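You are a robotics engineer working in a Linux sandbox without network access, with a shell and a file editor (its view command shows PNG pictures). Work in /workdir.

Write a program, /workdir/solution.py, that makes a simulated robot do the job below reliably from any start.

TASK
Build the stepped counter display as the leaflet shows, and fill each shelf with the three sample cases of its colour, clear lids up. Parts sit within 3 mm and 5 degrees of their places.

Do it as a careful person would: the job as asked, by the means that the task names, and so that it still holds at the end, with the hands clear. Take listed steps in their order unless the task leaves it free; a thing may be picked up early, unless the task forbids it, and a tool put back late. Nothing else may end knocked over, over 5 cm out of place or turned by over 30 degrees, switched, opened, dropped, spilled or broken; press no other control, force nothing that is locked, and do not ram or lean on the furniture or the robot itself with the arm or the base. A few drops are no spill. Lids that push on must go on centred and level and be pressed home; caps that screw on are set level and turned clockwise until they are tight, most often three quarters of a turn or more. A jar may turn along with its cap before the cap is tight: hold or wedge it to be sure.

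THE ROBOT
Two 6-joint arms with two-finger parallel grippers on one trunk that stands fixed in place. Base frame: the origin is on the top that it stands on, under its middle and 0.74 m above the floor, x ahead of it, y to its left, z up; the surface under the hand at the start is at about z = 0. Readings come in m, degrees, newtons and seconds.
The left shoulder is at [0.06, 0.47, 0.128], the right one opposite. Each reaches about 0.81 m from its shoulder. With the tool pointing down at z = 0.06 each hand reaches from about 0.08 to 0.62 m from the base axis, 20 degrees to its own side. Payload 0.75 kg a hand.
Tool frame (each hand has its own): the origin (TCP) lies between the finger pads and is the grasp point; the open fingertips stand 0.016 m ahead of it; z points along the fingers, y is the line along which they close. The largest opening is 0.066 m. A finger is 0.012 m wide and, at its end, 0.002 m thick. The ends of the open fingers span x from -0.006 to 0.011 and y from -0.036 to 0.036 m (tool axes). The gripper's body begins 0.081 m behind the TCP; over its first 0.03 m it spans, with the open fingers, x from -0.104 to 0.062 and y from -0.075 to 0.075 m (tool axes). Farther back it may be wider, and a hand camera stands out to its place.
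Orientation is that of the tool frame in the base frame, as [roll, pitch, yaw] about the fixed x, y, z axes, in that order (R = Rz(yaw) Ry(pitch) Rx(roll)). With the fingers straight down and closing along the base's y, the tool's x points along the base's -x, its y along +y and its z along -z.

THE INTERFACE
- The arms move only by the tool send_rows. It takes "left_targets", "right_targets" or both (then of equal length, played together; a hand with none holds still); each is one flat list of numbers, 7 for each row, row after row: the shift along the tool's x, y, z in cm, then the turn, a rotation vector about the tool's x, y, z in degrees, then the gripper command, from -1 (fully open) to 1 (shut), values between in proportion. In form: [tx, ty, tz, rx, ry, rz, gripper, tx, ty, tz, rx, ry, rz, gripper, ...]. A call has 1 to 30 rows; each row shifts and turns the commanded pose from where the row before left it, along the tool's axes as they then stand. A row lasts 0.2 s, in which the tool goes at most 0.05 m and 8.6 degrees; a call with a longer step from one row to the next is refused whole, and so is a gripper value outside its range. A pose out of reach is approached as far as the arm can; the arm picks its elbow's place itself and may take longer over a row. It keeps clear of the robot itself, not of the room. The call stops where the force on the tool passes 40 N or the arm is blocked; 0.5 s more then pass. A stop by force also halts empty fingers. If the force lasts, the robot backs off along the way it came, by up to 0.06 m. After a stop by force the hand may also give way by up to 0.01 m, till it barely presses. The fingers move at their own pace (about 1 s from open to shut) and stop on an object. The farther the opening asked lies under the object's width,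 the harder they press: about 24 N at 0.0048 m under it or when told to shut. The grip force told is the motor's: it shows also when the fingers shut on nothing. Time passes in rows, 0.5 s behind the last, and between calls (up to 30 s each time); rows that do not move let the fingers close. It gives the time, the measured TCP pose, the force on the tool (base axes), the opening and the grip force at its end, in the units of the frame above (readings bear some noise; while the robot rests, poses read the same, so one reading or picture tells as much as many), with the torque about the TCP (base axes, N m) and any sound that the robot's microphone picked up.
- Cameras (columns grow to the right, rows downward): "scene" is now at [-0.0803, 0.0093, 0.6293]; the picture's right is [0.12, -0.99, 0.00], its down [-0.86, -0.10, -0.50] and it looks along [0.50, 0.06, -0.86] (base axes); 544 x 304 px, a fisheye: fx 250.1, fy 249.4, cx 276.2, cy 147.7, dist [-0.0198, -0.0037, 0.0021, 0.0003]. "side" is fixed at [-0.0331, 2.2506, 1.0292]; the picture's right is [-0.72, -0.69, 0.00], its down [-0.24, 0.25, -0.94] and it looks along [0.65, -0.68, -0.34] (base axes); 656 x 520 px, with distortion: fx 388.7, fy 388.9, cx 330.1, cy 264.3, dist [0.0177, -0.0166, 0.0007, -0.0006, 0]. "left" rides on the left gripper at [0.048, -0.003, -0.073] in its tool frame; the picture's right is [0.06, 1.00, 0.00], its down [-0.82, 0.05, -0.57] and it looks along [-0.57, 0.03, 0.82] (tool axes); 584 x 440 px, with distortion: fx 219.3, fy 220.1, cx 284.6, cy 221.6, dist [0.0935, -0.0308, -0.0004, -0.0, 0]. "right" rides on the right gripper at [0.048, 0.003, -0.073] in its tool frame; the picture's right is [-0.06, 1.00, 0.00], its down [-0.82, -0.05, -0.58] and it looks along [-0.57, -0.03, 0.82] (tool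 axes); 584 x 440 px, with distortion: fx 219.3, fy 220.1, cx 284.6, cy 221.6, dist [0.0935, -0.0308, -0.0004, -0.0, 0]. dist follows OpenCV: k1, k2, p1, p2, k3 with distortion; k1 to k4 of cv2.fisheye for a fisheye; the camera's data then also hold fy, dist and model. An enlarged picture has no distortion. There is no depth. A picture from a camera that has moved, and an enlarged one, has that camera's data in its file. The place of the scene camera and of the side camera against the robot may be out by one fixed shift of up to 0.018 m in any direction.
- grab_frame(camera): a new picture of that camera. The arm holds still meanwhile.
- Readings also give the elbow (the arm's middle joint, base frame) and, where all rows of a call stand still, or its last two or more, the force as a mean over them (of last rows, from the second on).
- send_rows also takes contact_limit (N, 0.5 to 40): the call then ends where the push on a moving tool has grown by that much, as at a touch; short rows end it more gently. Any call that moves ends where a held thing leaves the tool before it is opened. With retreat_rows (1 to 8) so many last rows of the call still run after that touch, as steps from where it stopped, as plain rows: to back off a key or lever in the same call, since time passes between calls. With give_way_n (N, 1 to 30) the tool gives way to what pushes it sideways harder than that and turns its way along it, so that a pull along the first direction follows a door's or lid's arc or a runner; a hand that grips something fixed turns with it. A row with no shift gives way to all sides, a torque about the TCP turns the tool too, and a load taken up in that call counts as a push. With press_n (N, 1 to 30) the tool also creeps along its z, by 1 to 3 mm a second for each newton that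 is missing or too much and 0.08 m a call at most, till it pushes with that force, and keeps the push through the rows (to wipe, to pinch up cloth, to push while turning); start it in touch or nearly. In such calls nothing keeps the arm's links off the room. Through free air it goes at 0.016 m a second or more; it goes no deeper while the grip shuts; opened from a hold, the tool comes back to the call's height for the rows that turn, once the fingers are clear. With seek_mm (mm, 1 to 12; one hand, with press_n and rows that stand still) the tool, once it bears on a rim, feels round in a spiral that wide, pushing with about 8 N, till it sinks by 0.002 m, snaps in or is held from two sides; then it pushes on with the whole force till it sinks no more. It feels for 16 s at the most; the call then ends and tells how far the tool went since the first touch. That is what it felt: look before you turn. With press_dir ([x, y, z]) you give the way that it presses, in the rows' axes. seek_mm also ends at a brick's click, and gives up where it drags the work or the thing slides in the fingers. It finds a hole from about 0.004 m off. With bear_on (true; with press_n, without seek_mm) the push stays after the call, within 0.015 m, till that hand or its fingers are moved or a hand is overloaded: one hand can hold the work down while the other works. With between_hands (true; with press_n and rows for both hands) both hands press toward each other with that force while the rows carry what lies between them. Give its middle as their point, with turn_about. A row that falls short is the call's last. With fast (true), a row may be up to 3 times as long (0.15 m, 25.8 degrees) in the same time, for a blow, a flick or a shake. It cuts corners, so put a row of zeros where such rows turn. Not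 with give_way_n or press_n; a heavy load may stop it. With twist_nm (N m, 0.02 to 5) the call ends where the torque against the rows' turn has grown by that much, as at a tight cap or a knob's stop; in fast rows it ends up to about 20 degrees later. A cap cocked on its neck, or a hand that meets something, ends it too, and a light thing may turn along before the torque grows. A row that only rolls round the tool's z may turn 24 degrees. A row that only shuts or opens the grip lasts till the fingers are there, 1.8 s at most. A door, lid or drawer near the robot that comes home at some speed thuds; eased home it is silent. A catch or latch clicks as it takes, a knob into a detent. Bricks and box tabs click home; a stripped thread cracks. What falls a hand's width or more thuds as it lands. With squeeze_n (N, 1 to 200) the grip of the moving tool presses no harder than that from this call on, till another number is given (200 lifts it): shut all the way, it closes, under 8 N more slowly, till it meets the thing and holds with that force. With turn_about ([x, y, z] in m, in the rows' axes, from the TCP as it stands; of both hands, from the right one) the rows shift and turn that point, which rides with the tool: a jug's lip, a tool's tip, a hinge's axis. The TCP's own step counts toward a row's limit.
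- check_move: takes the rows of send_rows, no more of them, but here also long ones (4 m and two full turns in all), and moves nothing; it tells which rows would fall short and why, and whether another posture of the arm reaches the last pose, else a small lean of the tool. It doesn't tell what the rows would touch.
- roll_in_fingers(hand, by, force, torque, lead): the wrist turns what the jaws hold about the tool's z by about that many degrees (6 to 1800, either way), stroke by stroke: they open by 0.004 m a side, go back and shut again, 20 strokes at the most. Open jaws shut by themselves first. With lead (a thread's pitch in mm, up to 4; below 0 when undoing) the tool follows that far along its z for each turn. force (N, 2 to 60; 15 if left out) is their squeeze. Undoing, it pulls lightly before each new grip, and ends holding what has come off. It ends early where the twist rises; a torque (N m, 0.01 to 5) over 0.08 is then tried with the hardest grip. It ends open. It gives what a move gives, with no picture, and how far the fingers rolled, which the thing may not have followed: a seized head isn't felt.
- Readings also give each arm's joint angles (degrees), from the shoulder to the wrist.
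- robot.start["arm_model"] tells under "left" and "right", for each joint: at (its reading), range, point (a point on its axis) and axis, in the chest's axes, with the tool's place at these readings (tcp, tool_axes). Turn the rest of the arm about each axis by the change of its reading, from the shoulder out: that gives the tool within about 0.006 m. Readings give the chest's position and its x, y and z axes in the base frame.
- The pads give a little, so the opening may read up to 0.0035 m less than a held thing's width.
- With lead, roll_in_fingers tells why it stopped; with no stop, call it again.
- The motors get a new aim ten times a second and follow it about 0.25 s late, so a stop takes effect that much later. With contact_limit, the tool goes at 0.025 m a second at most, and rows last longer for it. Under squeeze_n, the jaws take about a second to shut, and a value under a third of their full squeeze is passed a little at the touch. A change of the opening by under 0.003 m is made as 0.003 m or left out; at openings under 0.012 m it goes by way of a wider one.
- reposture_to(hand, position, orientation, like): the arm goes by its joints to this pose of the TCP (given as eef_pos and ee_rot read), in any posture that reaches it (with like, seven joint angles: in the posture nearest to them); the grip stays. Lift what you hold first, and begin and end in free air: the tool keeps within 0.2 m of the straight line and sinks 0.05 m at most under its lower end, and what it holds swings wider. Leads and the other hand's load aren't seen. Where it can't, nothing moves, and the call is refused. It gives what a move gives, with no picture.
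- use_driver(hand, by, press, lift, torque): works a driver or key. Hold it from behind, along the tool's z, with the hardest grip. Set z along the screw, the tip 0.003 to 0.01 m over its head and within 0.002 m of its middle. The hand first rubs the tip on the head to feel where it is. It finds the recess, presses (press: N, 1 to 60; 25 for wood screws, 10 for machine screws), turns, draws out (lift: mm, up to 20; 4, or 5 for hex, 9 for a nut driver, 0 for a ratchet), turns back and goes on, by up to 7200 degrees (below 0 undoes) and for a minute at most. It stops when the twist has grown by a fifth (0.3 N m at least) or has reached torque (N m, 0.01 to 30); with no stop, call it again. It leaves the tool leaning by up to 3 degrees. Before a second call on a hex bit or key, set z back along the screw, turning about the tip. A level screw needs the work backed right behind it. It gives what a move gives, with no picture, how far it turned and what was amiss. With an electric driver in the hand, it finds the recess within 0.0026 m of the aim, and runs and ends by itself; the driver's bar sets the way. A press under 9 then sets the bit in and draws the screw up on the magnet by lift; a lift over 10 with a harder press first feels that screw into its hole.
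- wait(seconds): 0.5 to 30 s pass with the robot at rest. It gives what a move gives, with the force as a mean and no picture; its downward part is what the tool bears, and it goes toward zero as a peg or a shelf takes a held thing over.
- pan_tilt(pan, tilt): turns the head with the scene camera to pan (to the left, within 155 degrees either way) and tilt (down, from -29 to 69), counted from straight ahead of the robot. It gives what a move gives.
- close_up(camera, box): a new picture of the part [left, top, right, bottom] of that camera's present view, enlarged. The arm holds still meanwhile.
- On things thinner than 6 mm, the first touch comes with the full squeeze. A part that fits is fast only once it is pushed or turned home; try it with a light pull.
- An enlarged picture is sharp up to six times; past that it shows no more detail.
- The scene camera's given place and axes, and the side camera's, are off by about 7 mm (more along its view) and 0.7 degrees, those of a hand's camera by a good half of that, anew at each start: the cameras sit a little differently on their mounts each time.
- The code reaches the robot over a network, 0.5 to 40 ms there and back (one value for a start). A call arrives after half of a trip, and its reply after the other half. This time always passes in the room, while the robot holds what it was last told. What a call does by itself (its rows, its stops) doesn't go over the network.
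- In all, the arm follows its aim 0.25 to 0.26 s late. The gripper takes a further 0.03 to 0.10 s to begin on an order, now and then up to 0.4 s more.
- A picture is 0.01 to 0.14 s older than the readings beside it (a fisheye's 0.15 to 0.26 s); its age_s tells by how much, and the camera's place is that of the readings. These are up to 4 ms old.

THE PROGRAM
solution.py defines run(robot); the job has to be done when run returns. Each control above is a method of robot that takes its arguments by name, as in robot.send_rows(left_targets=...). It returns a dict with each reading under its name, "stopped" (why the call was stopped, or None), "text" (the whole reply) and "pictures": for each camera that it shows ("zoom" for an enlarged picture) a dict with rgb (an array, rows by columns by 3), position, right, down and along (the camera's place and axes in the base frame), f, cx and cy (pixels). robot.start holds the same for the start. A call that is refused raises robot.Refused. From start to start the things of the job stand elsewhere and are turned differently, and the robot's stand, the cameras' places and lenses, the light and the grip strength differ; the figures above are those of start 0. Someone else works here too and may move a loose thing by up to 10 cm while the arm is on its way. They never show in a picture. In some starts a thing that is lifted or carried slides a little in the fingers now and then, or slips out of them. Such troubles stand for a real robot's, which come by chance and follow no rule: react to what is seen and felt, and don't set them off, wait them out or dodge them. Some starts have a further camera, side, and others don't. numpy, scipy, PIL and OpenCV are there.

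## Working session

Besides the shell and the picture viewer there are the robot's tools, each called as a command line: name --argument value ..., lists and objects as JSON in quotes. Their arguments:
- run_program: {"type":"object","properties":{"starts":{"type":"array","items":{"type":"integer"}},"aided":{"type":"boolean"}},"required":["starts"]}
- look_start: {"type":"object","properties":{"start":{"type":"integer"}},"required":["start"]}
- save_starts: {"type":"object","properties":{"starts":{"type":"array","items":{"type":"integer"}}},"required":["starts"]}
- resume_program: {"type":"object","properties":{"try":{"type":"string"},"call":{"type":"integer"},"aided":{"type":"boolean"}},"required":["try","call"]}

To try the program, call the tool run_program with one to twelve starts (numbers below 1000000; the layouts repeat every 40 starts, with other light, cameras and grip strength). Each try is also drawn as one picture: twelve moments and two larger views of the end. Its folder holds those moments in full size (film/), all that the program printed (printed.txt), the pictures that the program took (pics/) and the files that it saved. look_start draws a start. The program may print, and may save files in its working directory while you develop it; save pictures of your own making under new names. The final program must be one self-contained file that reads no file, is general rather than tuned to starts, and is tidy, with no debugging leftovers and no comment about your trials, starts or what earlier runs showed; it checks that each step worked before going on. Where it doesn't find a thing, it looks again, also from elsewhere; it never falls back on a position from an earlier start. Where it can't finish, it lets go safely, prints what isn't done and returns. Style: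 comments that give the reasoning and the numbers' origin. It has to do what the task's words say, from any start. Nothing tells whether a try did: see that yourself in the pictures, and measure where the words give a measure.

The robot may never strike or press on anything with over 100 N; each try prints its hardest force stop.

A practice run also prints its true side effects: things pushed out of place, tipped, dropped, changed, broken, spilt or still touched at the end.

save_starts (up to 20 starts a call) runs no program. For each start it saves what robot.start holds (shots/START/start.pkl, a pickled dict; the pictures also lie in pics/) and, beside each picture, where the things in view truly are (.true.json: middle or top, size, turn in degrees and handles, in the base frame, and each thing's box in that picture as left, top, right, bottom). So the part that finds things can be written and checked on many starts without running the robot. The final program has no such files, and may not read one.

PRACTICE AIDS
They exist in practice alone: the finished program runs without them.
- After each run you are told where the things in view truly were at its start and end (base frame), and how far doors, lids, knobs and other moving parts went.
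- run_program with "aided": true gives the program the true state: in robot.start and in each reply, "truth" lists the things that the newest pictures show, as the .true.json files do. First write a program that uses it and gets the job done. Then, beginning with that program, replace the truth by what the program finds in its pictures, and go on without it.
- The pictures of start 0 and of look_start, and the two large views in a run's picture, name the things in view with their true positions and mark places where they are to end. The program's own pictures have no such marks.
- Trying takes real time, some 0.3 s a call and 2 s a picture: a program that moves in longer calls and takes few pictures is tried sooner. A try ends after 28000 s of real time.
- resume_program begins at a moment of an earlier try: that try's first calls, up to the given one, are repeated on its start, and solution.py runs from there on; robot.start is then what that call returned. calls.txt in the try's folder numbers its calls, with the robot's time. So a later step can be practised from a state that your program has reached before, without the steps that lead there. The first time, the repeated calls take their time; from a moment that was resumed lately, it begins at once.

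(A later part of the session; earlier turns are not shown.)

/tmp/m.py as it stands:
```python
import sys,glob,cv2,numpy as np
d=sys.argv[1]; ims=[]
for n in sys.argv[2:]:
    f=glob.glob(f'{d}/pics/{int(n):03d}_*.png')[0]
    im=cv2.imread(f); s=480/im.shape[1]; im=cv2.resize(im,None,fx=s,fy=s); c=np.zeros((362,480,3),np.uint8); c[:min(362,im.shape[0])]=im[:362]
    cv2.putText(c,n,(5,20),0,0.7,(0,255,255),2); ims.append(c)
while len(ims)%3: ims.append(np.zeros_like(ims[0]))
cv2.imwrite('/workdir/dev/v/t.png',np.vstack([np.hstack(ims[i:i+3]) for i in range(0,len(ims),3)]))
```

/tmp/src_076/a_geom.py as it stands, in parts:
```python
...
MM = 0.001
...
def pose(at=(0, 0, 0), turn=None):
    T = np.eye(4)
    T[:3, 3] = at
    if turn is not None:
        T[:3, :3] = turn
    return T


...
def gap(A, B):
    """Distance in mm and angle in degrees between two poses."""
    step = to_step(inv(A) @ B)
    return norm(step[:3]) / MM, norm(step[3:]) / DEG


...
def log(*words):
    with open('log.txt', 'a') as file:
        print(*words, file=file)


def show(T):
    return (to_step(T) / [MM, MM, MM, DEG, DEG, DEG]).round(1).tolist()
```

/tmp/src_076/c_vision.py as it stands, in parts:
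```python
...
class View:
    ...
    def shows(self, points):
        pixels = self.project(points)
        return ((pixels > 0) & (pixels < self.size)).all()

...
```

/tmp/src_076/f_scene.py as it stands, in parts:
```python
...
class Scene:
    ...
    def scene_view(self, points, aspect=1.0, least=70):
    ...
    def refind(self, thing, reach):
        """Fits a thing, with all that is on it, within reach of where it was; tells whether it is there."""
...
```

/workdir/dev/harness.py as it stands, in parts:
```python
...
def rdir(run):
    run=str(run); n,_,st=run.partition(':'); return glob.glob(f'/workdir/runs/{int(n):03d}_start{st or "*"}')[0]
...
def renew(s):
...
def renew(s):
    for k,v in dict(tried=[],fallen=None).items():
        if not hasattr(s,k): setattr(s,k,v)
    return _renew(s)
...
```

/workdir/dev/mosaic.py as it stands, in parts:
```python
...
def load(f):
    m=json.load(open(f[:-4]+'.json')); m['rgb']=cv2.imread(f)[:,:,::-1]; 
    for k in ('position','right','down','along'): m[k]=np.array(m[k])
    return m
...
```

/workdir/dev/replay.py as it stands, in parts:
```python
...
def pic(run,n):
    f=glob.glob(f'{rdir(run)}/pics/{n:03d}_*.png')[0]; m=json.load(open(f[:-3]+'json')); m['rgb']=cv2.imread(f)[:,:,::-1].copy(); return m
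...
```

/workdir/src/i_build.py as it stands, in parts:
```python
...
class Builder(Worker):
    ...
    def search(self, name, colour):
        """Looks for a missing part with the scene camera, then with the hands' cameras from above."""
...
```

```bash
cd /workdir/dev; cat replay.py; cat t_head.py; sed -n '/^class Fit/,$p' ../src/c_vision.py; cat whole.py
```

```text
import sys,json,glob; sys.path.insert(0,'/workdir/dev')
from harness import *
from i_build import *
import a_geom
def pic(run,n):
    f=glob.glob(f'{rdir(run)}/pics/{n:03d}_*.png')[0]; m=json.load(open(f[:-3]+'json')); m['rgb']=cv2.imread(f)[:,:,::-1].copy(); return m
class Fake:
    def __init__(s,run,ns,arm,width,ref):
        s.p=[pic(run,n) for n in ns]; s.arm=arm; s.width=width
        s.T=camera_pose(s.p[0])@inv(ref)
    def wait(s,**k):
        n=s.arm.name; return {n+'_eef_pos':s.T[:3,3],n+'_ee_rot':Rotation.from_matrix(s.T[:3,:3]).as_euler('xyz',degrees=True),n+'_gripper_width':s.width*MM}
    def close_up(s,**k): return {'pictures':{'zoom':s.p.pop(0)}}
def ref_of(s,arm):
    t=Tape(s.robot.t); arm.note(t.wait()); return inv(arm.reading.T)@camera_pose(t.close_up()['pictures']['zoom'])
import sys; sys.path.insert(0,'/workdir/dev')
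from harness import *
from i_build import *
import re,multiprocessing as mp
def job(d):
    run=f"{int(d.split('/')[-1][:3])}:{d.split('start')[1]}"; t=open(d+'/log.txt').read()
    if 'FILL header' not in t: return []
    out=[]
    for k in map(int,re.findall(r'ov (\d+)',t[t.index('FILL header'):])):
        s,a,kw=load_look(run,k); arm=a[0]
        h=arm.held or (a[1] if a[1].name=='header' and a[1].rides_on(s.plinth) else None)
        if not h: continue
        try: f=s.look(*a,**kw)
        except Lost as e: out.append((run,k,'LOST',np.zeros(6),0,0)); continue
        seat=s.plinth.T@pose(np.array((FORK_X,0,BOARD+FORK_FLOOR-TONGUE))*MM)
        seat=min((seat@u for u in h.shape.alike),key=lambda T:gap(T,h.T)[1])
        sc=[p for p in f.pieces if p.body is h and p.view.camera.parent is s.head]
        out.append((run,k,'held' if arm.held else 'set',np.array(show(inv(seat)@h.T)),f.quality(h),sum(p.match(1.0)[1].sum() for p in sc)/(sum(p.length.sum() for p in sc)+3)))
    return out
if __name__=='__main__':
    ds=sorted(sum((glob.glob(f'/workdir/runs/0{r}_*') for r in (68,70,72,77,82)),[]))
    with mp.Pool(2) as p: res=sum(p.map(job,ds,1),[])
    pickle.dump(res,open(sys.argv[1],'wb')); print(len(res))
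class Fit:
    """Moves the free bodies till the edges of the given ones lie on the edges in the views.

    sights: (view, bodies) pairs. free: {body: spread of its pose as it is believed now}; a spread is six standard
    deviations or a root of their covariance.
    """
    NOISE = 1.0  # pixels; more than the grain gives, as the errors along an edge are not independent

    def __init__(self, sights, free, blockers):
        self.sights, self.free, self.blockers = sights, list(free), blockers
        self.believed = self.state()
        self.weight = np.linalg.inv(block_diag(*(s @ s.T if s.ndim > 1 else np.diag(s ** 2) for s in free.values())))
        self.pieces = []

    def state(self):
        return [node.local for node in self.free]

    def restore(self, state):
        for node, local in zip(self.free, state):
            node.local = local

    def drift(self):
        return np.concatenate([to_step(inv(a) @ b) for a, b in zip(self.believed, self.state())])

    def cut(self, sights, border=4):
        pieces = [Pieces(view, body, self.blockers, border) for view, bodies in sights for body in bodies
                  if len(body.shape.edges)]
        return [p for p in pieces if len(p.points)]

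    def solve(self, rows, misses, weights):
        normal = self.weight.copy()
        pull = -self.weight @ self.drift()
        for row, miss, weight in zip(rows, misses, weights):
            normal += (row.T * weight) @ row
            pull += (row.T * weight) @ miss
        steps = np.linalg.solve(normal, pull).reshape(-1, 6)
        self.restore([local @ from_step(step) for local, step in zip(self.state(), steps)])

    def refine(self, stages=((8, 3.5), (5, 1.8), (3, 1.0)), sights=None):
        for width, tolerance in stages:
            self.pieces = self.cut(sights or self.sights)
            for p in self.pieces:
                p.scan(width)
            rows = [np.einsum('ni,nij->nj', p.normal, p.slopes(self.free)) for p in self.pieces]
            for _ in range(5):
                found = [p.match(tolerance) for p in self.pieces]
                self.solve(rows, [m for m, _ in found], [w / (self.NOISE * tolerance) ** 2 for _, w in found])
        return self

    def tally(self, *bodies):
        """How much edge (in pieces) was found where it should be, and how much should be there, of these bodies or all."""
        pieces = [p for p in self.pieces if not bodies or p.body in bodies]
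        return sum(p.match(1.0)[1].sum() for p in pieces), sum(p.length.sum() for p in pieces)

    def quality(self, *bodies):
        found, expected = self.tally(*bodies)
        return found / (expected + 3)

    def merit(self, factor=1):
        """Edge that shows counts for the present poses; edge that does not, and the way from the belief, against."""
        found, expected = self.tally()
        return factor * (found - 0.2 * expected) - 0.5 * self.drift() @ self.weight @ self.drift()

    def search(self, view, bodies, radius, starts=None, paint=None, judge=lambda: 1, keep=5):
        """For a first guess that is up to radius pixels off: from each start, slides the edges over the
        picture; then refines the best few matches and keeps the one that shows the most edge.

        paint: how well each pixel suits the last of the bodies. judge: a factor on a refined match's merit.
        """
        r = int(radius) // 2
        maps = [np.pad(m, 2 * r + 2) for m in view.edge_maps]
        if paint is not None:
            paint = np.pad(paint[::2, ::2].astype(np.float32), 2 * r + 2)

        def window(image, pixel):
            u, v = (np.round(pixel.clip(-2 * r, view.size + 2 * r) / 2).astype(int) + r + 2).tolist()
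            return image[v:v + 2 * r + 1, u:u + 2 * r + 1]

        guesses = []
        for start in starts or [self.state()]:
            self.restore(start)
            pieces = self.cut([(view, bodies)], border=-r)
            if not pieces:
                continue
            for p in pieces:
                p.aim()
            pixels, kinds, lengths = (np.concatenate([getattr(p, a) for p in pieces]) for a in ('origin', 'kind', 'length'))
            score = sum((window(maps[kind], pixel) - 0.04) * length for pixel, kind, length in zip(pixels, kinds, lengths))
            if paint is not None:
                dots = view.project(carry(bodies[-1].T, bodies[-1].shape.painted))
                score *= 0.1 + np.mean([window(paint, dot) for dot in dots[::len(dots) // 30 + 1]], 0)
            peaks = np.argwhere(score == cv2.dilate(score, np.ones((5, 5))))
            for v, u in peaks[np.argsort(-score[tuple(peaks.T)])[:keep]]:
                guesses.append((score[v, u], start, pieces, pixels + 2 * np.array([u - r, v - r])))
        results, tried = [(-np.inf, self.believed, self.believed)], []
        for _, start, pieces, target in sorted(guesses, key=lambda guess: -guess[0])[:5 * keep]:
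            self.believed = start
            self.restore(start)
            for _ in range(3):
                rows = np.concatenate([p.slopes(self.free) for p in pieces]).reshape(2 * len(target), -1)
                miss = target - np.concatenate([p.pixels() for p in pieces])
                self.solve([rows], [miss.ravel()], [np.full(miss.size, 2.0 / len(target))])
            outline = np.concatenate([view.project(carry(body.T, body.shape.corners)) for body in bodies])
            if any(np.median(norm(outline - other)) < 4 for other in tried):
                continue
            tried.append(outline)
            self.refine(((12, 5.0), (8, 3.0), (4, 1.3)), [(view, bodies)])
            results.append((self.merit(judge()), start, self.state()))
            if len(tried) == keep:
                break
        _, self.believed, best = max(results, key=lambda result: result[0])
        self.restore(best)
        return self

    def hunt(self, keep=8):
        """For a first guess as rough as its spread: scores many random poses on the edge maps, lets the
        best climb by ever smaller random steps, refines the few highest and keeps the one with the most edge."""
        pieces = self.cut(self.sights, border=-10)
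        self.results = []  # DBG
        if not pieces:
            return self
        thinning = sum(len(p.points) for p in pieces) // 400 + 1
        scorers = [p.scorer(self.free, thinning) for p in pieces]
        slopes = np.concatenate([p.slopes(self.free) for p in pieces])
        stiffness = np.einsum('nij,nik->jk', slopes, slopes) / len(slopes)
        random, count = np.random.default_rng(0), len(self.weight)
        steps = np.zeros((1, count))
        # Pixels that a step moves the edges by, blur of the maps, tries from each pose, poses kept.
        for stride, blur, tries, kept in ((999, 3, 16000, 150), (5, 2, 40, 100), (3, 1, 40, 60), (2, 0, 40, 40), (1, 0, 40, 40)):
            scatter = np.linalg.inv(self.weight + stiffness / stride ** 2)
            moves = np.r_[random.multivariate_normal(np.zeros(count), scatter, tries - 1), np.zeros((1, count))]
            tried = (steps[:, None] + moves).reshape(-1, count)
            scores = sum(score(tried, blur) for score in scorers) - 0.3 * (tried @ self.weight * tried).sum(1)
            best = scores.reshape(-1, tries).argmax(1) + tries * np.arange(len(steps)) if len(steps) > 1 else np.arange(tries)
            steps = tried[best[np.argsort(-scores[best])[:kept]]]
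        start, chosen, results = self.state(), [], []
        for step in [np.zeros(count), *steps]:
            if len(chosen) < keep and all((step - other) @ stiffness @ (step - other) > 6 for other in chosen):
                chosen.append(step)
                self.restore([local @ from_step(s) for local, s in zip(start, step.reshape(-1, 6))])
                results.append((self.refine(((6, 2.5), (4, 1.3))).merit(), self.state()))
        self.results = [round(float(results[0][0])), round(float(max(r[0] for r in results)))]  # DBG
        self.restore(max(results, key=lambda result: result[0])[1])
        return self
# forced slips on the way: the fingers open a little in mid-travel
import sys; sys.path.insert(0,'/workdir/dev')
from harness import *
import i_build,collections
from i_build import *
watch(Builder)
C=dict(count=dict(shelf=2),span=(0.15,1.0),seed=0,stop=None)
keep(Builder,'match_fallen'); keep(Builder,'sight_fallen')
done=collections.Counter(); trav=Builder.travel; ins=Builder.insert; armed=[None]; call=Proxy.__getattr__; R=[None]
def insert(s,arm,base,seat):
    k=len(s.places()); R[0]=R[0] or np.random.default_rng([C['seed'],int(abs(s.robot.start['left_eef_pos'][0])*1e4)])
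    if base.rides_on(s.plinth) and done[k]<C['count'].get(arm.held.name,0) and gap(arm.held.T,base.T@seat)[0]>120:
        done[k]+=1; armed[0]=arm
    try: return ins(s,arm,base,seat)
    finally: armed[0]=None
Builder.insert=insert
def ga(p,name):
    f=call(p,name)
    def g(**k):
        arm=armed[0]
        if name!='send_rows' or not arm or arm.name+'_targets' not in k: return f(**k)
        armed[0]=None; key=arm.name+'_targets'; rows=np.reshape(k[key],(-1,7)); way=np.cumsum(norm(rows[:,:3]))
        at=int(np.searchsorted(way,way[-1]*R[0].uniform(*C['span']))); log('SLIP',arm.held.name,at,len(rows))
        rows=np.r_[rows,[[0]*6+[1]]*4][:at+2]; rows[at:,6]=1-2*(GRIPS[arm.held.name][0]+8)/66
        f(**{key:rows[-30:].ravel().tolist()} ) if len(rows)<=30 else (f(**{key:rows[:-30].ravel().tolist()}),f(**{key:rows[-30:].ravel().tolist()}))
        r=dict(f(**{key:[0]*6+[1]})); r['stopped']='forced: the held thing left the tool'; return r
    return g
Proxy.__getattr__=ga
step=Builder.step
def st(s):
    if C['stop'] and s.places() and s.places()[0][0] in C['stop']: return False
    return step(s)
Builder.step=st
def run(robot): i_build.run(Proxy(robot))
C.update(count={})
```

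```bash
cd /workdir/runs; cat > /tmp/refstat.py <<'EOF'
import glob,re,collections,numpy as np
S=collections.defaultdict(list)
for f in glob.glob('/workdir/runs/0[6-8]*/printed.txt')+glob.glob('/workdir/runs/0[6-8]*/log.txt'):
    for l in open(f,errors='ignore'):
        m=re.search(r'refind (\w+) (\w+) q([\d.]+) c([\d.]+)',l)
        if m and 'GONE' not in l: S[m[1],m[2]].append((float(m[3]),float(m[4])))
for k,v in sorted(S.items()):
    v=np.array(v); print(k,len(v),'q',np.percentile(v[:,0],[0,2,10,50,90]).round(2),'c',np.percentile(v[:,1],[0,2,10,50,90]).round(2))
EOF
python3 /tmp/refstat.py; ls 082_start30 | head
```

```text
('case', 'pink') 495 q [0.38 0.48 0.5  0.56 0.61] c [0.77 0.94 0.98 0.99 1.  ]
('case', 'teal') 678 q [0.42 0.47 0.5  0.54 0.58] c [0.32 0.6  0.69 0.85 0.94]
('case', 'yellow') 834 q [0.39 0.48 0.51 0.56 0.63] c [0.44 0.86 0.93 0.97 0.99]
('cheek', 'wood') 69 q [0.73 0.76 0.79 0.81 0.82] c [0.91 0.92 0.98 1.   1.  ]
('easel', 'None') 367 q [0.63 0.68 0.7  0.72 0.78] c [1. 1. 1. 1. 1.]
('header', 'blue') 300 q [0.8  0.83 0.84 0.86 0.94] c [0.62 0.75 0.77 0.9  0.98]
('plinth', 'wood') 433 q [0.56 0.64 0.7  0.82 0.87] c [0.57 0.72 0.76 0.93 1.  ]
('shelf', 'pink') 68 q [0.8  0.84 0.92 0.93 0.94] c [1. 1. 1. 1. 1.]
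('shelf', 'teal') 117 q [0.68 0.69 0.83 0.92 0.94] c [0.6  0.6  0.92 0.97 0.99]
('shelf', 'yellow') 144 q [0.85 0.85 0.9  0.92 0.94] c [0.88 0.88 1.   1.   1.  ]
('tray', 'None') 673 q [0.46 0.7  0.74 0.78 0.81] c [1. 1. 1. 1. 1.]
calls.txt
film
film.png
log.txt
look001.pkl
look002.pkl
look003.pkl
look004.pkl
look005.pkl
look006.pkl
```

```bash
cd /workdir; cat dev/harness.py; cat dev/lg; cp dev/whole.py solution.py
```

```text
# development wrapper: counts calls, saves state, looks (for offline replay) and overlays
import sys,pickle,os,traceback; sys.path.insert(0,'/workdir/src'); sys.path.insert(0,'/workdir/dev')
import c_vision
from dv import *
class Proxy:
    def __init__(s,robot,n=0): s.__dict__.update(robot=robot,n=n,start=robot.start,Refused=robot.Refused,last=robot.start,tape=None)
    def __getattr__(s,name):
        if name.startswith('__'): raise AttributeError(name)
        def f(**k):
            s.n+=1; s.last=r=getattr(s.robot,name)(**k)
            if s.tape is not None: s.tape.append(pack(r))
            return r
        return f
    def __reduce__(s): return (int,())
def pack(r):
    r={k:v for k,v in r.items() if k!='text'}
    if r.get('pictures'): r['pictures']={c:{**m,'rgb':cv2.imencode('.png',m['rgb'])[1]} for c,m in r['pictures'].items()}
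    return r
def dumps(s,*extra):
    views,s.views=s.views,[]
    for o in (s,*s.arms):
        if o.lens is not None: o.lens={**o.lens,'rgb':np.zeros(o.lens['rgb'].shape[:2]+(0,))}
    b=pickle.dumps((s,*extra)); s.views=views; return b
def save(s,tag):
    open(f'state_{tag}.pkl','wb').write(dumps(s,s.robot.n)); log('STATE',tag,'call',s.robot.n)
def rdir(run):
    run=str(run); n,_,st=run.partition(':'); return glob.glob(f'/workdir/runs/{int(n):03d}_start{st or "*"}')[0]
def load_state(robot,run,tag):
    s,n=pickle.load(open(f'{rdir(run)}/state_{tag}.pkl','rb')); s.robot=Proxy(robot,n); renew(s)
    for a in s.arms: a.robot=s.robot
    return s
class Tape:
    def __init__(s,t): s.t=list(t)
    def __getattr__(s,name):
        def f(**k):
            r=dict(s.t.pop(0))
            if r.get('pictures'): r['pictures']={c:{**m,'rgb':cv2.imdecode(m['rgb'],1)} for c,m in r['pictures'].items()}
            return r
        return f
def load_look(run,k):
    b,tape=pickle.load(open(f'{rdir(run)}/look{k:03d}.pkl','rb')); s,a,kw=pickle.loads(b); s.robot=Tape(tape); return renew(s),a,kw
K=[0]
def picture(fit,label=''):
    ims=[draw(v,fit.pieces,label,1.4) for v,_ in fit.sights]
    H=max(i.shape[0] for i in ims); return np.hstack([np.pad(i,((0,H-i.shape[0]),(0,0),(0,0))) for i in ims])
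def watch(cls):
    look=cls.look
    def wrapped(self,*a,**k):
        K[0]+=1; self.last_fit=None; b=dumps(self,a,k); self.robot.tape=[]; log('   ov',K[0],'after call',self.robot.n)
        try: return look(self,*a,**k)
        finally:
            pickle.dump((b,self.robot.tape),open(f'look{K[0]:03d}.pkl','wb')); self.robot.tape=None
            if self.last_fit: cv2.imwrite(f'ov{K[0]:03d}.jpg',picture(self.last_fit,f'{K[0]} {a[1].name}')); self.last_fit=None
    cls.look=wrapped
    def checkpoint(self): self.count=getattr(self,'count',0)+1; save(self,str(self.count))
    cls.checkpoint=checkpoint
    from e_arm import Trouble
    def loud(f):
        def g(*a):
            try: return f(*a)
            except Trouble: raise
            except Exception: log('CRASH',traceback.format_exc()[-1500:]); raise
        return g
    for n in('step','recover','first_survey'): setattr(cls,n,loud(getattr(cls,n)))
def guarded(f):
    def run(robot):
        try: f(robot)
        except Exception: print(traceback.format_exc()[-900:])
    return run
def renew(s):
    import d_shapes as D
    new={n:getattr(D,n+'_shape')() for n in('plinth','cheek','shelf','case','header','easel')}; s.shapes.update(new)
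    for t in s.things:
        if t.name in new: t.shape=new[t.name]
        if not hasattr(t,'seat'): t.seat=pose((0,np.sign(t.local[1,3])*.088,.008)) if t.name=='cheek' else None
        if t.seat is not None and t.name=='cheek': t.seat[2,3]=D.BOARD*MM
        if t.seat is not None and t.name=='shelf': t.seat[2,3]=(D.BOARD+D.STEPS[t.colour][1])*MM
    return s
_renew=renew
def renew(s):
    for k,v in dict(tried=[],fallen=None).items():
        if not hasattr(s,k): setattr(s,k,v)
    return _renew(s)
def go_on(s,steps,trouble=None):
    """the build loop, for so many steps"""
    from e_arm import Trouble
    fewest=len(s.places())
    for _ in range(steps):
        s.checkpoint()
        try:
            if trouble: s.recover(trouble); trouble=None
            if not s.step(): break
        except Trouble as new: log('TROUBLE',new); print('T:',str(new)[:70]); trouble=new; s.troubles+=1
        if len(s.places())<fewest: s.troubles,s.tried,fewest=0,[],len(s.places())
    print('places left',len(s.places()))
_renew2=renew
def renew(s):
    from g_plan import GRIPS
    for a in s.arms:
        if not hasattr(a,'width'): a.width=a.held and GRIPS[a.held.name][0]
    if s.__dict__.get('fallen'): s.fallen.shape=_renew2(s).shapes[s.fallen.name]
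    return _renew2(s)
def keep(cls,name):
    f=getattr(cls,name)
    def g(s,*a):
        from a_geom import log
        n=s.robot.n; open(f'{name[:5]}{n}.pkl','wb').write(dumps(s,*a)); s.last_fit=None
        q=f(s,*a); log('  pkl',name[:5],n)
        if s.last_fit: cv2.imwrite(f'{name[:5]}{n}.jpg',picture(s.last_fit,f'{n}'))
        s.last_fit=None; return q
    setattr(cls,name,g)
#!/bin/bash
# lg RUN[:start] [pattern] : the log without steering lines
r=${1%%:*}; s='*'; [[ $1 == *:* ]] && s=${1##*:}
grep -v "steer\|   ov \|  drag" /workdir/runs/$(printf %03d $r)_start$s/log.txt | grep -E "${2:-.}" | sed 's/, / /g' | cut -c1-${3:-210}
```

run_program --starts '[213]'

```text
start 213: the program ran to its end; ended at 1005 s after 928 calls; force stops 0; side effects: none; picture: runs/086_start213/film.png
truly, at the start (base frame, m): display plinth middle [0.52, 0.037, 0.011], turned 82.0 degrees; stepped cheek middle [0.521, 0.204, 0.055], turned 90.0 degrees; stepped cheek middle [0.521, 0.252, 0.055], turned 90.0 degrees; display shelf middle [0.54, -0.243, 0.009], turned 98.0 degrees; sample case middle [0.522, 0.362, 0.013], turned 83.0 degrees; sample case middle [0.597, 0.301, 0.013], turned 83.0 degrees; sample case middle [0.408, 0.365, 0.013], turned 40.0 degrees; display shelf middle [0.467, -0.254, 0.009], turned 98.0 degrees; sample case middle [0.579, 0.422, 0.013], turned -3.0 degrees; sample case middle [0.408, 0.299, 0.013], turned 92.0 degrees; sample case middle [0.522, 0.302, 0.013], turned 98.0 degrees; display shelf middle [0.613, -0.232, 0.009], turned 98.0 degrees; sample case middle [0.467, 0.335, 0.013], turned 92.0 degrees; sample case middle [0.485, 0.414, 0.013], turned -86.0 degrees; sample case middle [0.597, 0.361, 0.013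], turned 88.0 degrees; header sign middle [0.405, -0.263, 0.042], turned 98.0 degrees
truly, at the end (base frame, m): display plinth middle [0.459, 0.02, 0.011], turned -129.0 degrees; stepped cheek middle [0.515, 0.088, 0.06], turned -129.0 degrees; stepped cheek middle [0.405, -0.049, 0.06], turned -129.0 degrees; display shelf middle [0.414, 0.057, 0.038], turned 51.0 degrees; sample case middle [0.448, 0.099, 0.046], turned 141.0 degrees; sample case middle [0.38, 0.015, 0.046], turned 51.0 degrees; sample case middle [0.414, 0.056, 0.046], turned 141.0 degrees; display shelf middle [0.454, 0.024, 0.06], turned -129.0 degrees; sample case middle [0.421, -0.018, 0.068], turned 51.0 degrees; sample case middle [0.488, 0.066, 0.068], turned 51.0 degrees; sample case middle [0.454, 0.024, 0.068], turned 141.0 degrees; display shelf middle [0.495, -0.009, 0.082], turned 51.0 degrees; sample case middle [0.461, -0.051, 0.09], turned 141.0 degrees; sample case middle [0.528, 0.033, 0.09], turned -39.0 degrees; sample case middle [0.495, -0.009, 0.09], turned 141.0 degrees; header sign middle [0.52, -0.029, 0.119], turned 51.0 degrees
The display is built and filled.
```

```bash
cd /workdir/dev; ./lg 86:213 "FILL shelf|STATE" 120 | sed -n 1,14p; cat > t_alias.py <<'EOF'
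from replay import *
import a_geom
def views_of(s,run,ns):
    out=[]
    for n in ns:
        class R:
            def close_up(_,**k): return {'pictures':{'zoom':pic(run,n)}}
        s.robot=R(); out.append(s.scene_view(np.array([[.4,0,0],[.5,.1,0]])))
    return out
if __name__=='__main__':
    s,n=pickle.load(open(f"{rdir('86:213')}/state_{sys.argv[1]}.pkl",'rb')); renew(s)
    for n in range(367,376): print(n,pic('85:213',n)['f'],pic('85:213',n)['rgb'].shape)
    s.views=views_of(s,'85:213',range(367,376))
    class Stop:
        def close_up(_,**k): raise Exception('no view')
    s.robot=Stop()
    import f_scene; f_scene.log=print
    for t in [t for t in s.things if t.parent is None and t.name in('shelf','header','tray')]:
        b=t.local
        for reach in (0.008,):
            try: s.refind(t,reach)
            except Exception as e: print(t.name,e)
            print('   ',show(b),show(t.T)); t.local=b
EOF
python3 /tmp/m.py ../runs/085_start213 367 368 369 370 371 372 373 374 375
```

```text
STATE 1 call 46
STATE 2 call 86
STATE 3 call 137
STATE 4 call 191
STATE 5 call 246
FILL shelf pink [60.0 0.0 33.0] right 0.64 [529.5 -246.4 4.0 0.0 0.0 8.1] [-0.0 -2.7 19.0 -113.4 113.4 25.1]
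STATE 6 call 294
FILL shelf teal [8.0 0.0 55.0] right 0.59 [456.2 -257.0 4.0 0.0 0.0 8.0] [0.0 1.2 18.8 116.4 116.4 -20.5]
STATE 7 call 348
FILL shelf yellow [-44.0 0.0 77.0] right 0.61 [603.0 -236.1 4.0 -0.0 -0.0 7.8] [-0.0 -17.7 19.0 -113.4 113.4 25.1]
STATE 8 call 399
STATE 9 call 453
STATE 10 call 504
STATE 11 call 551
```

View /workdir/dev/v/t.png

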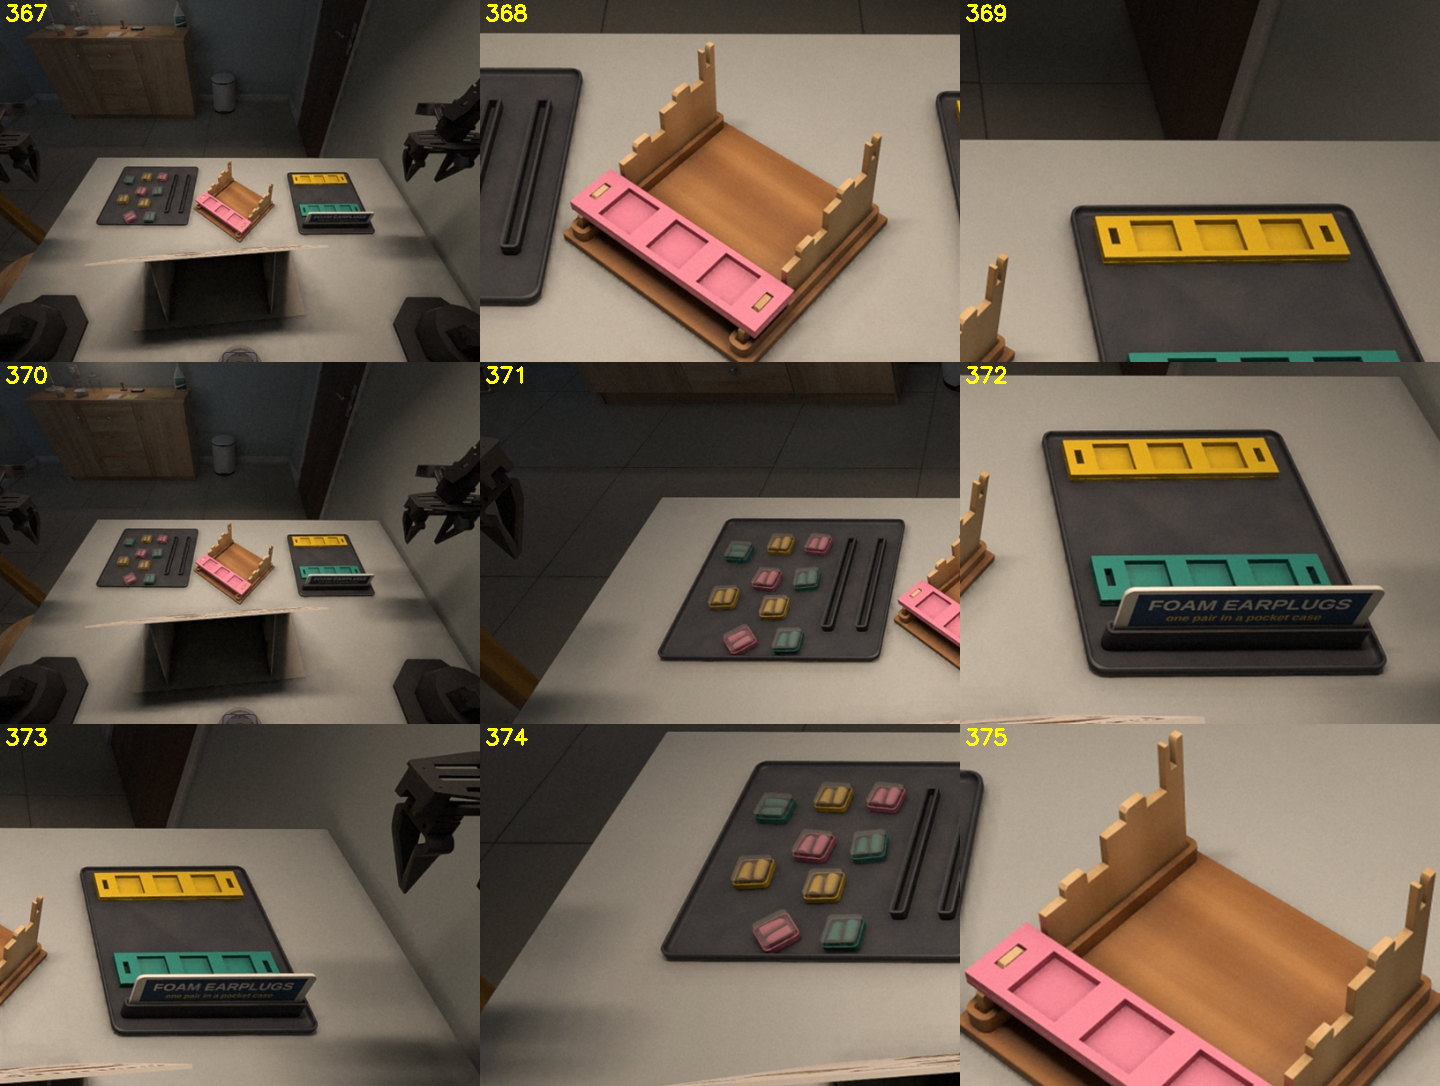

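```bash
cd /workdir/dev; time python3 t_alias.py 6
```

```text
367 266.7 (544, 544, 3)
368 1065.3 (544, 544, 3)
369 1230.3 (544, 544, 3)
370 266.7 (544, 544, 3)
371 642.5 (544, 544, 3)
372 1042.6 (544, 544, 3)
373 719.7 (544, 544, 3)
374 900.6 (544, 544, 3)
375 1611.4 (544, 544, 3)
refind shelf yellow q0.25 c0.00 [0.9, -1.2, 0.0, -0.0, -0.0, -15.5] GONE
    [603.3, -236.3, 4.0, 0.0, -0.0, 7.8] [603.3, -236.3, 4.0, 0.0, -0.0, 7.8]
tray no view
    [515.1, 321.2, 0.0, 0.0, 0.0, -0.5] [515.1, 321.2, 0.0, 0.0, 0.0, -0.5]
refind header blue q0.47 c0.43 [-31.6, -28.1, -0.0, 0.0, -0.0, -6.4] 
    [394.9, -265.1, 4.0, 0.0, 0.0, 8.1] [367.6, -297.3, 0.0, 0.0, 0.0, 1.7]
refind shelf teal q0.02 c0.00 [0.1, -0.1, 0.0, 0.0, 0.0, -0.0] GONE
    [456.2, -257.0, 4.0, 0.0, 0.0, 8.0] [456.2, -257.0, 4.0, 0.0, 0.0, 8.0]
tray no view
    [505.5, -250.0, 0.0, 0.0, -0.0, 8.3] [505.5, -250.0, 0.0, 0.0, -0.0, 8.3]
real	0m1.268s
user	0m1.320s
sys	0m0.085s
```

```bash
cd /workdir/dev; cat > t_alias2.py <<'EOF'
from t_alias import *
import f_scene,time
s,n=pickle.load(open(f"{rdir('86:213')}/state_6.pkl",'rb')); renew(s)
V=views_of(s,'85:213',(367,368,373,371,372))
s.views=V
s.closer=lambda c,r: next((v for v in (V[4],V[2],V[1],V[3]) if v.shows(c+np.array(list(product((-1,1),(-1,1),(-.2,.4))))*min(r,.12))),V[2] if c[1]<-.1 else V[3] if c[1]>.15 else V[1])
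s.wide_view=lambda: V[0]
L=[]; f_scene.log=lambda *a: L.append(a[0])
T=[t for t in s.things if t.parent is None and t.name in('shelf','header','tray') and t.T[1,3]<-.1]
for t in sorted(T,key=lambda t:t.name!='tray'): s.refind(t,0.11); print(L[-1],show(t.T))
s.refind(s.plinth,0.008); print(L[-1])
for t in T+[s.plinth]:
    true=t.local
    for ax in (1,0):
      for d in (-95,-70,-54,-40,-25,25,40,54,70,95):
        if ax==0 and t.name not in('tray','plinth'): continue
        t.local=true@pose(np.eye(3)[ax]*d*MM); t0=time.time()
        ok=eval(sys.argv[1]); e=gap(t.T,true)[0]
        if ok and e>3: print('WRONG',ax,d,round(e),L[-1])
        elif len(sys.argv)>2: print('  ',ax,d,ok,round(e),L[-1],round(time.time()-t0,1))
    t.local=true
EOF
time python3 t_alias2.py "s.refind(t,0.008)"
```

```text
refind tray None q0.78 c1.00 [479.0, -304.7, 0.0, 0.0, 0.0, 0.5]
refind shelf yellow q0.48 c0.98 [603.3, -236.3, 4.0, 0.0, -0.0, 7.8]
refind header blue q0.51 c0.75 [362.9, -311.9, 4.0, 0.0, 0.0, -0.2]
refind shelf teal q0.02 c0.00 [456.2, -257.0, 4.0, 0.0, 0.0, 8.0]
refind plinth wood q0.85 c0.88
WRONG 1 -25 9 refind header blue q0.61 c0.75
WRONG 1 25 10 refind header blue q0.64 c0.86
WRONG 1 40 16 refind header blue q0.49 c0.55
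WRONG 1 -95 55 refind tray None q0.58 c1.00
WRONG 1 -70 32 refind tray None q0.63 c1.00
WRONG 1 40 9 refind tray None q0.64 c1.00
WRONG 1 54 32 refind tray None q0.51 c1.00
WRONG 1 70 46 refind tray None q0.47 c1.00
WRONG 0 -70 17 refind tray None q0.45 c1.00
WRONG 0 -54 33 refind tray None q0.44 c1.00
WRONG 0 -40 33 refind tray None q0.44 c1.00
WRONG 0 -25 7 refind tray None q0.54 c1.00
WRONG 0 54 10 refind tray None q0.52 c1.00
WRONG 0 70 89 refind tray None q0.61 c1.00
WRONG 0 95 99 refind tray None q0.63 c1.00
WRONG 1 -70 69 refind plinth wood q0.38 c0.43
WRONG 1 -54 16 refind plinth wood q0.41 c0.70
WRONG 1 54 20 refind plinth wood q0.39 c0.50
WRONG 1 70 19 refind plinth wood q0.40 c0.50
WRONG 0 -95 95 refind plinth wood q0.39 c0.93
WRONG 0 -70 70 refind plinth wood q0.44 c0.78
WRONG 0 70 26 refind plinth wood q0.42 c0.54
real	0m18.540s
user	0m18.641s
sys	0m0.068s
```

```bash
cd /workdir/dev; sed -i 's/^s.views=V$/s.views=V; s.blockers=lambda: s.things/' t_alias2.py; time python3 t_alias2.py "s.refind(t,0.008)"
```

```text
refind tray None q0.78 c1.00 [478.4, -304.3, 0.0, 0.0, 0.0, 0.5]
refind shelf yellow q0.86 c1.00 [579.4, -301.8, 4.0, 0.0, 0.0, 0.9]
refind header blue q0.93 c0.79 [368.2, -304.1, 4.0, 0.0, 0.0, 0.5]
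refind shelf teal q0.91 c0.99 [430.8, -304.1, 4.0, 0.0, 0.0, 0.6]
refind plinth wood q0.85 c0.93
WRONG 1 -95 54 refind shelf yellow q0.58 c0.67
WRONG 1 -70 18 refind shelf yellow q0.60 c0.86
WRONG 1 -54 54 refind shelf yellow q0.56 c0.68
WRONG 1 54 54 refind shelf yellow q0.56 c0.66
WRONG 1 70 20 refind shelf yellow q0.58 c0.86
WRONG 1 95 54 refind shelf yellow q0.56 c0.66
WRONG 1 -70 34 refind header blue q0.46 c0.72
WRONG 1 -40 24 refind header blue q0.58 c0.76
WRONG 1 40 6 refind header blue q0.77 c0.72
WRONG 1 54 22 refind header blue q0.67 c0.64
WRONG 1 70 35 refind header blue q0.67 c0.62
WRONG 1 95 60 refind header blue q0.54 c0.51
WRONG 1 -95 54 refind shelf teal q0.51 c0.61
WRONG 1 -70 19 refind shelf teal q0.50 c0.84
WRONG 1 -54 54 refind shelf teal q0.52 c0.61
WRONG 1 40 20 refind shelf teal q0.56 c0.80
WRONG 1 -95 47 refind tray None q0.52 c1.00
WRONG 1 -70 32 refind tray None q0.57 c1.00
WRONG 1 40 5 refind tray None q0.67 c1.00
WRONG 1 54 16 refind tray None q0.50 c1.00
WRONG 1 70 45 refind tray None q0.44 c1.00
WRONG 1 95 47 refind tray None q0.46 c1.00
WRONG 0 -95 55 refind tray None q0.46 c1.00
WRONG 0 -70 15 refind tray None q0.61 c1.00
WRONG 0 -54 32 refind tray None q0.59 c1.00
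WRONG 0 -40 7 refind tray None q0.64 c1.00
WRONG 0 -25 7 refind tray None q0.64 c1.00
WRONG 0 54 32 refind tray None q0.67 c1.00
WRONG 0 70 32 refind tray None q0.67 c1.00
WRONG 0 95 33 refind tray None q0.65 c1.00
WRONG 0 70 26 refind plinth wood q0.39 c0.68
real	0m20.893s
user	0m20.996s
sys	0m0.056s
```

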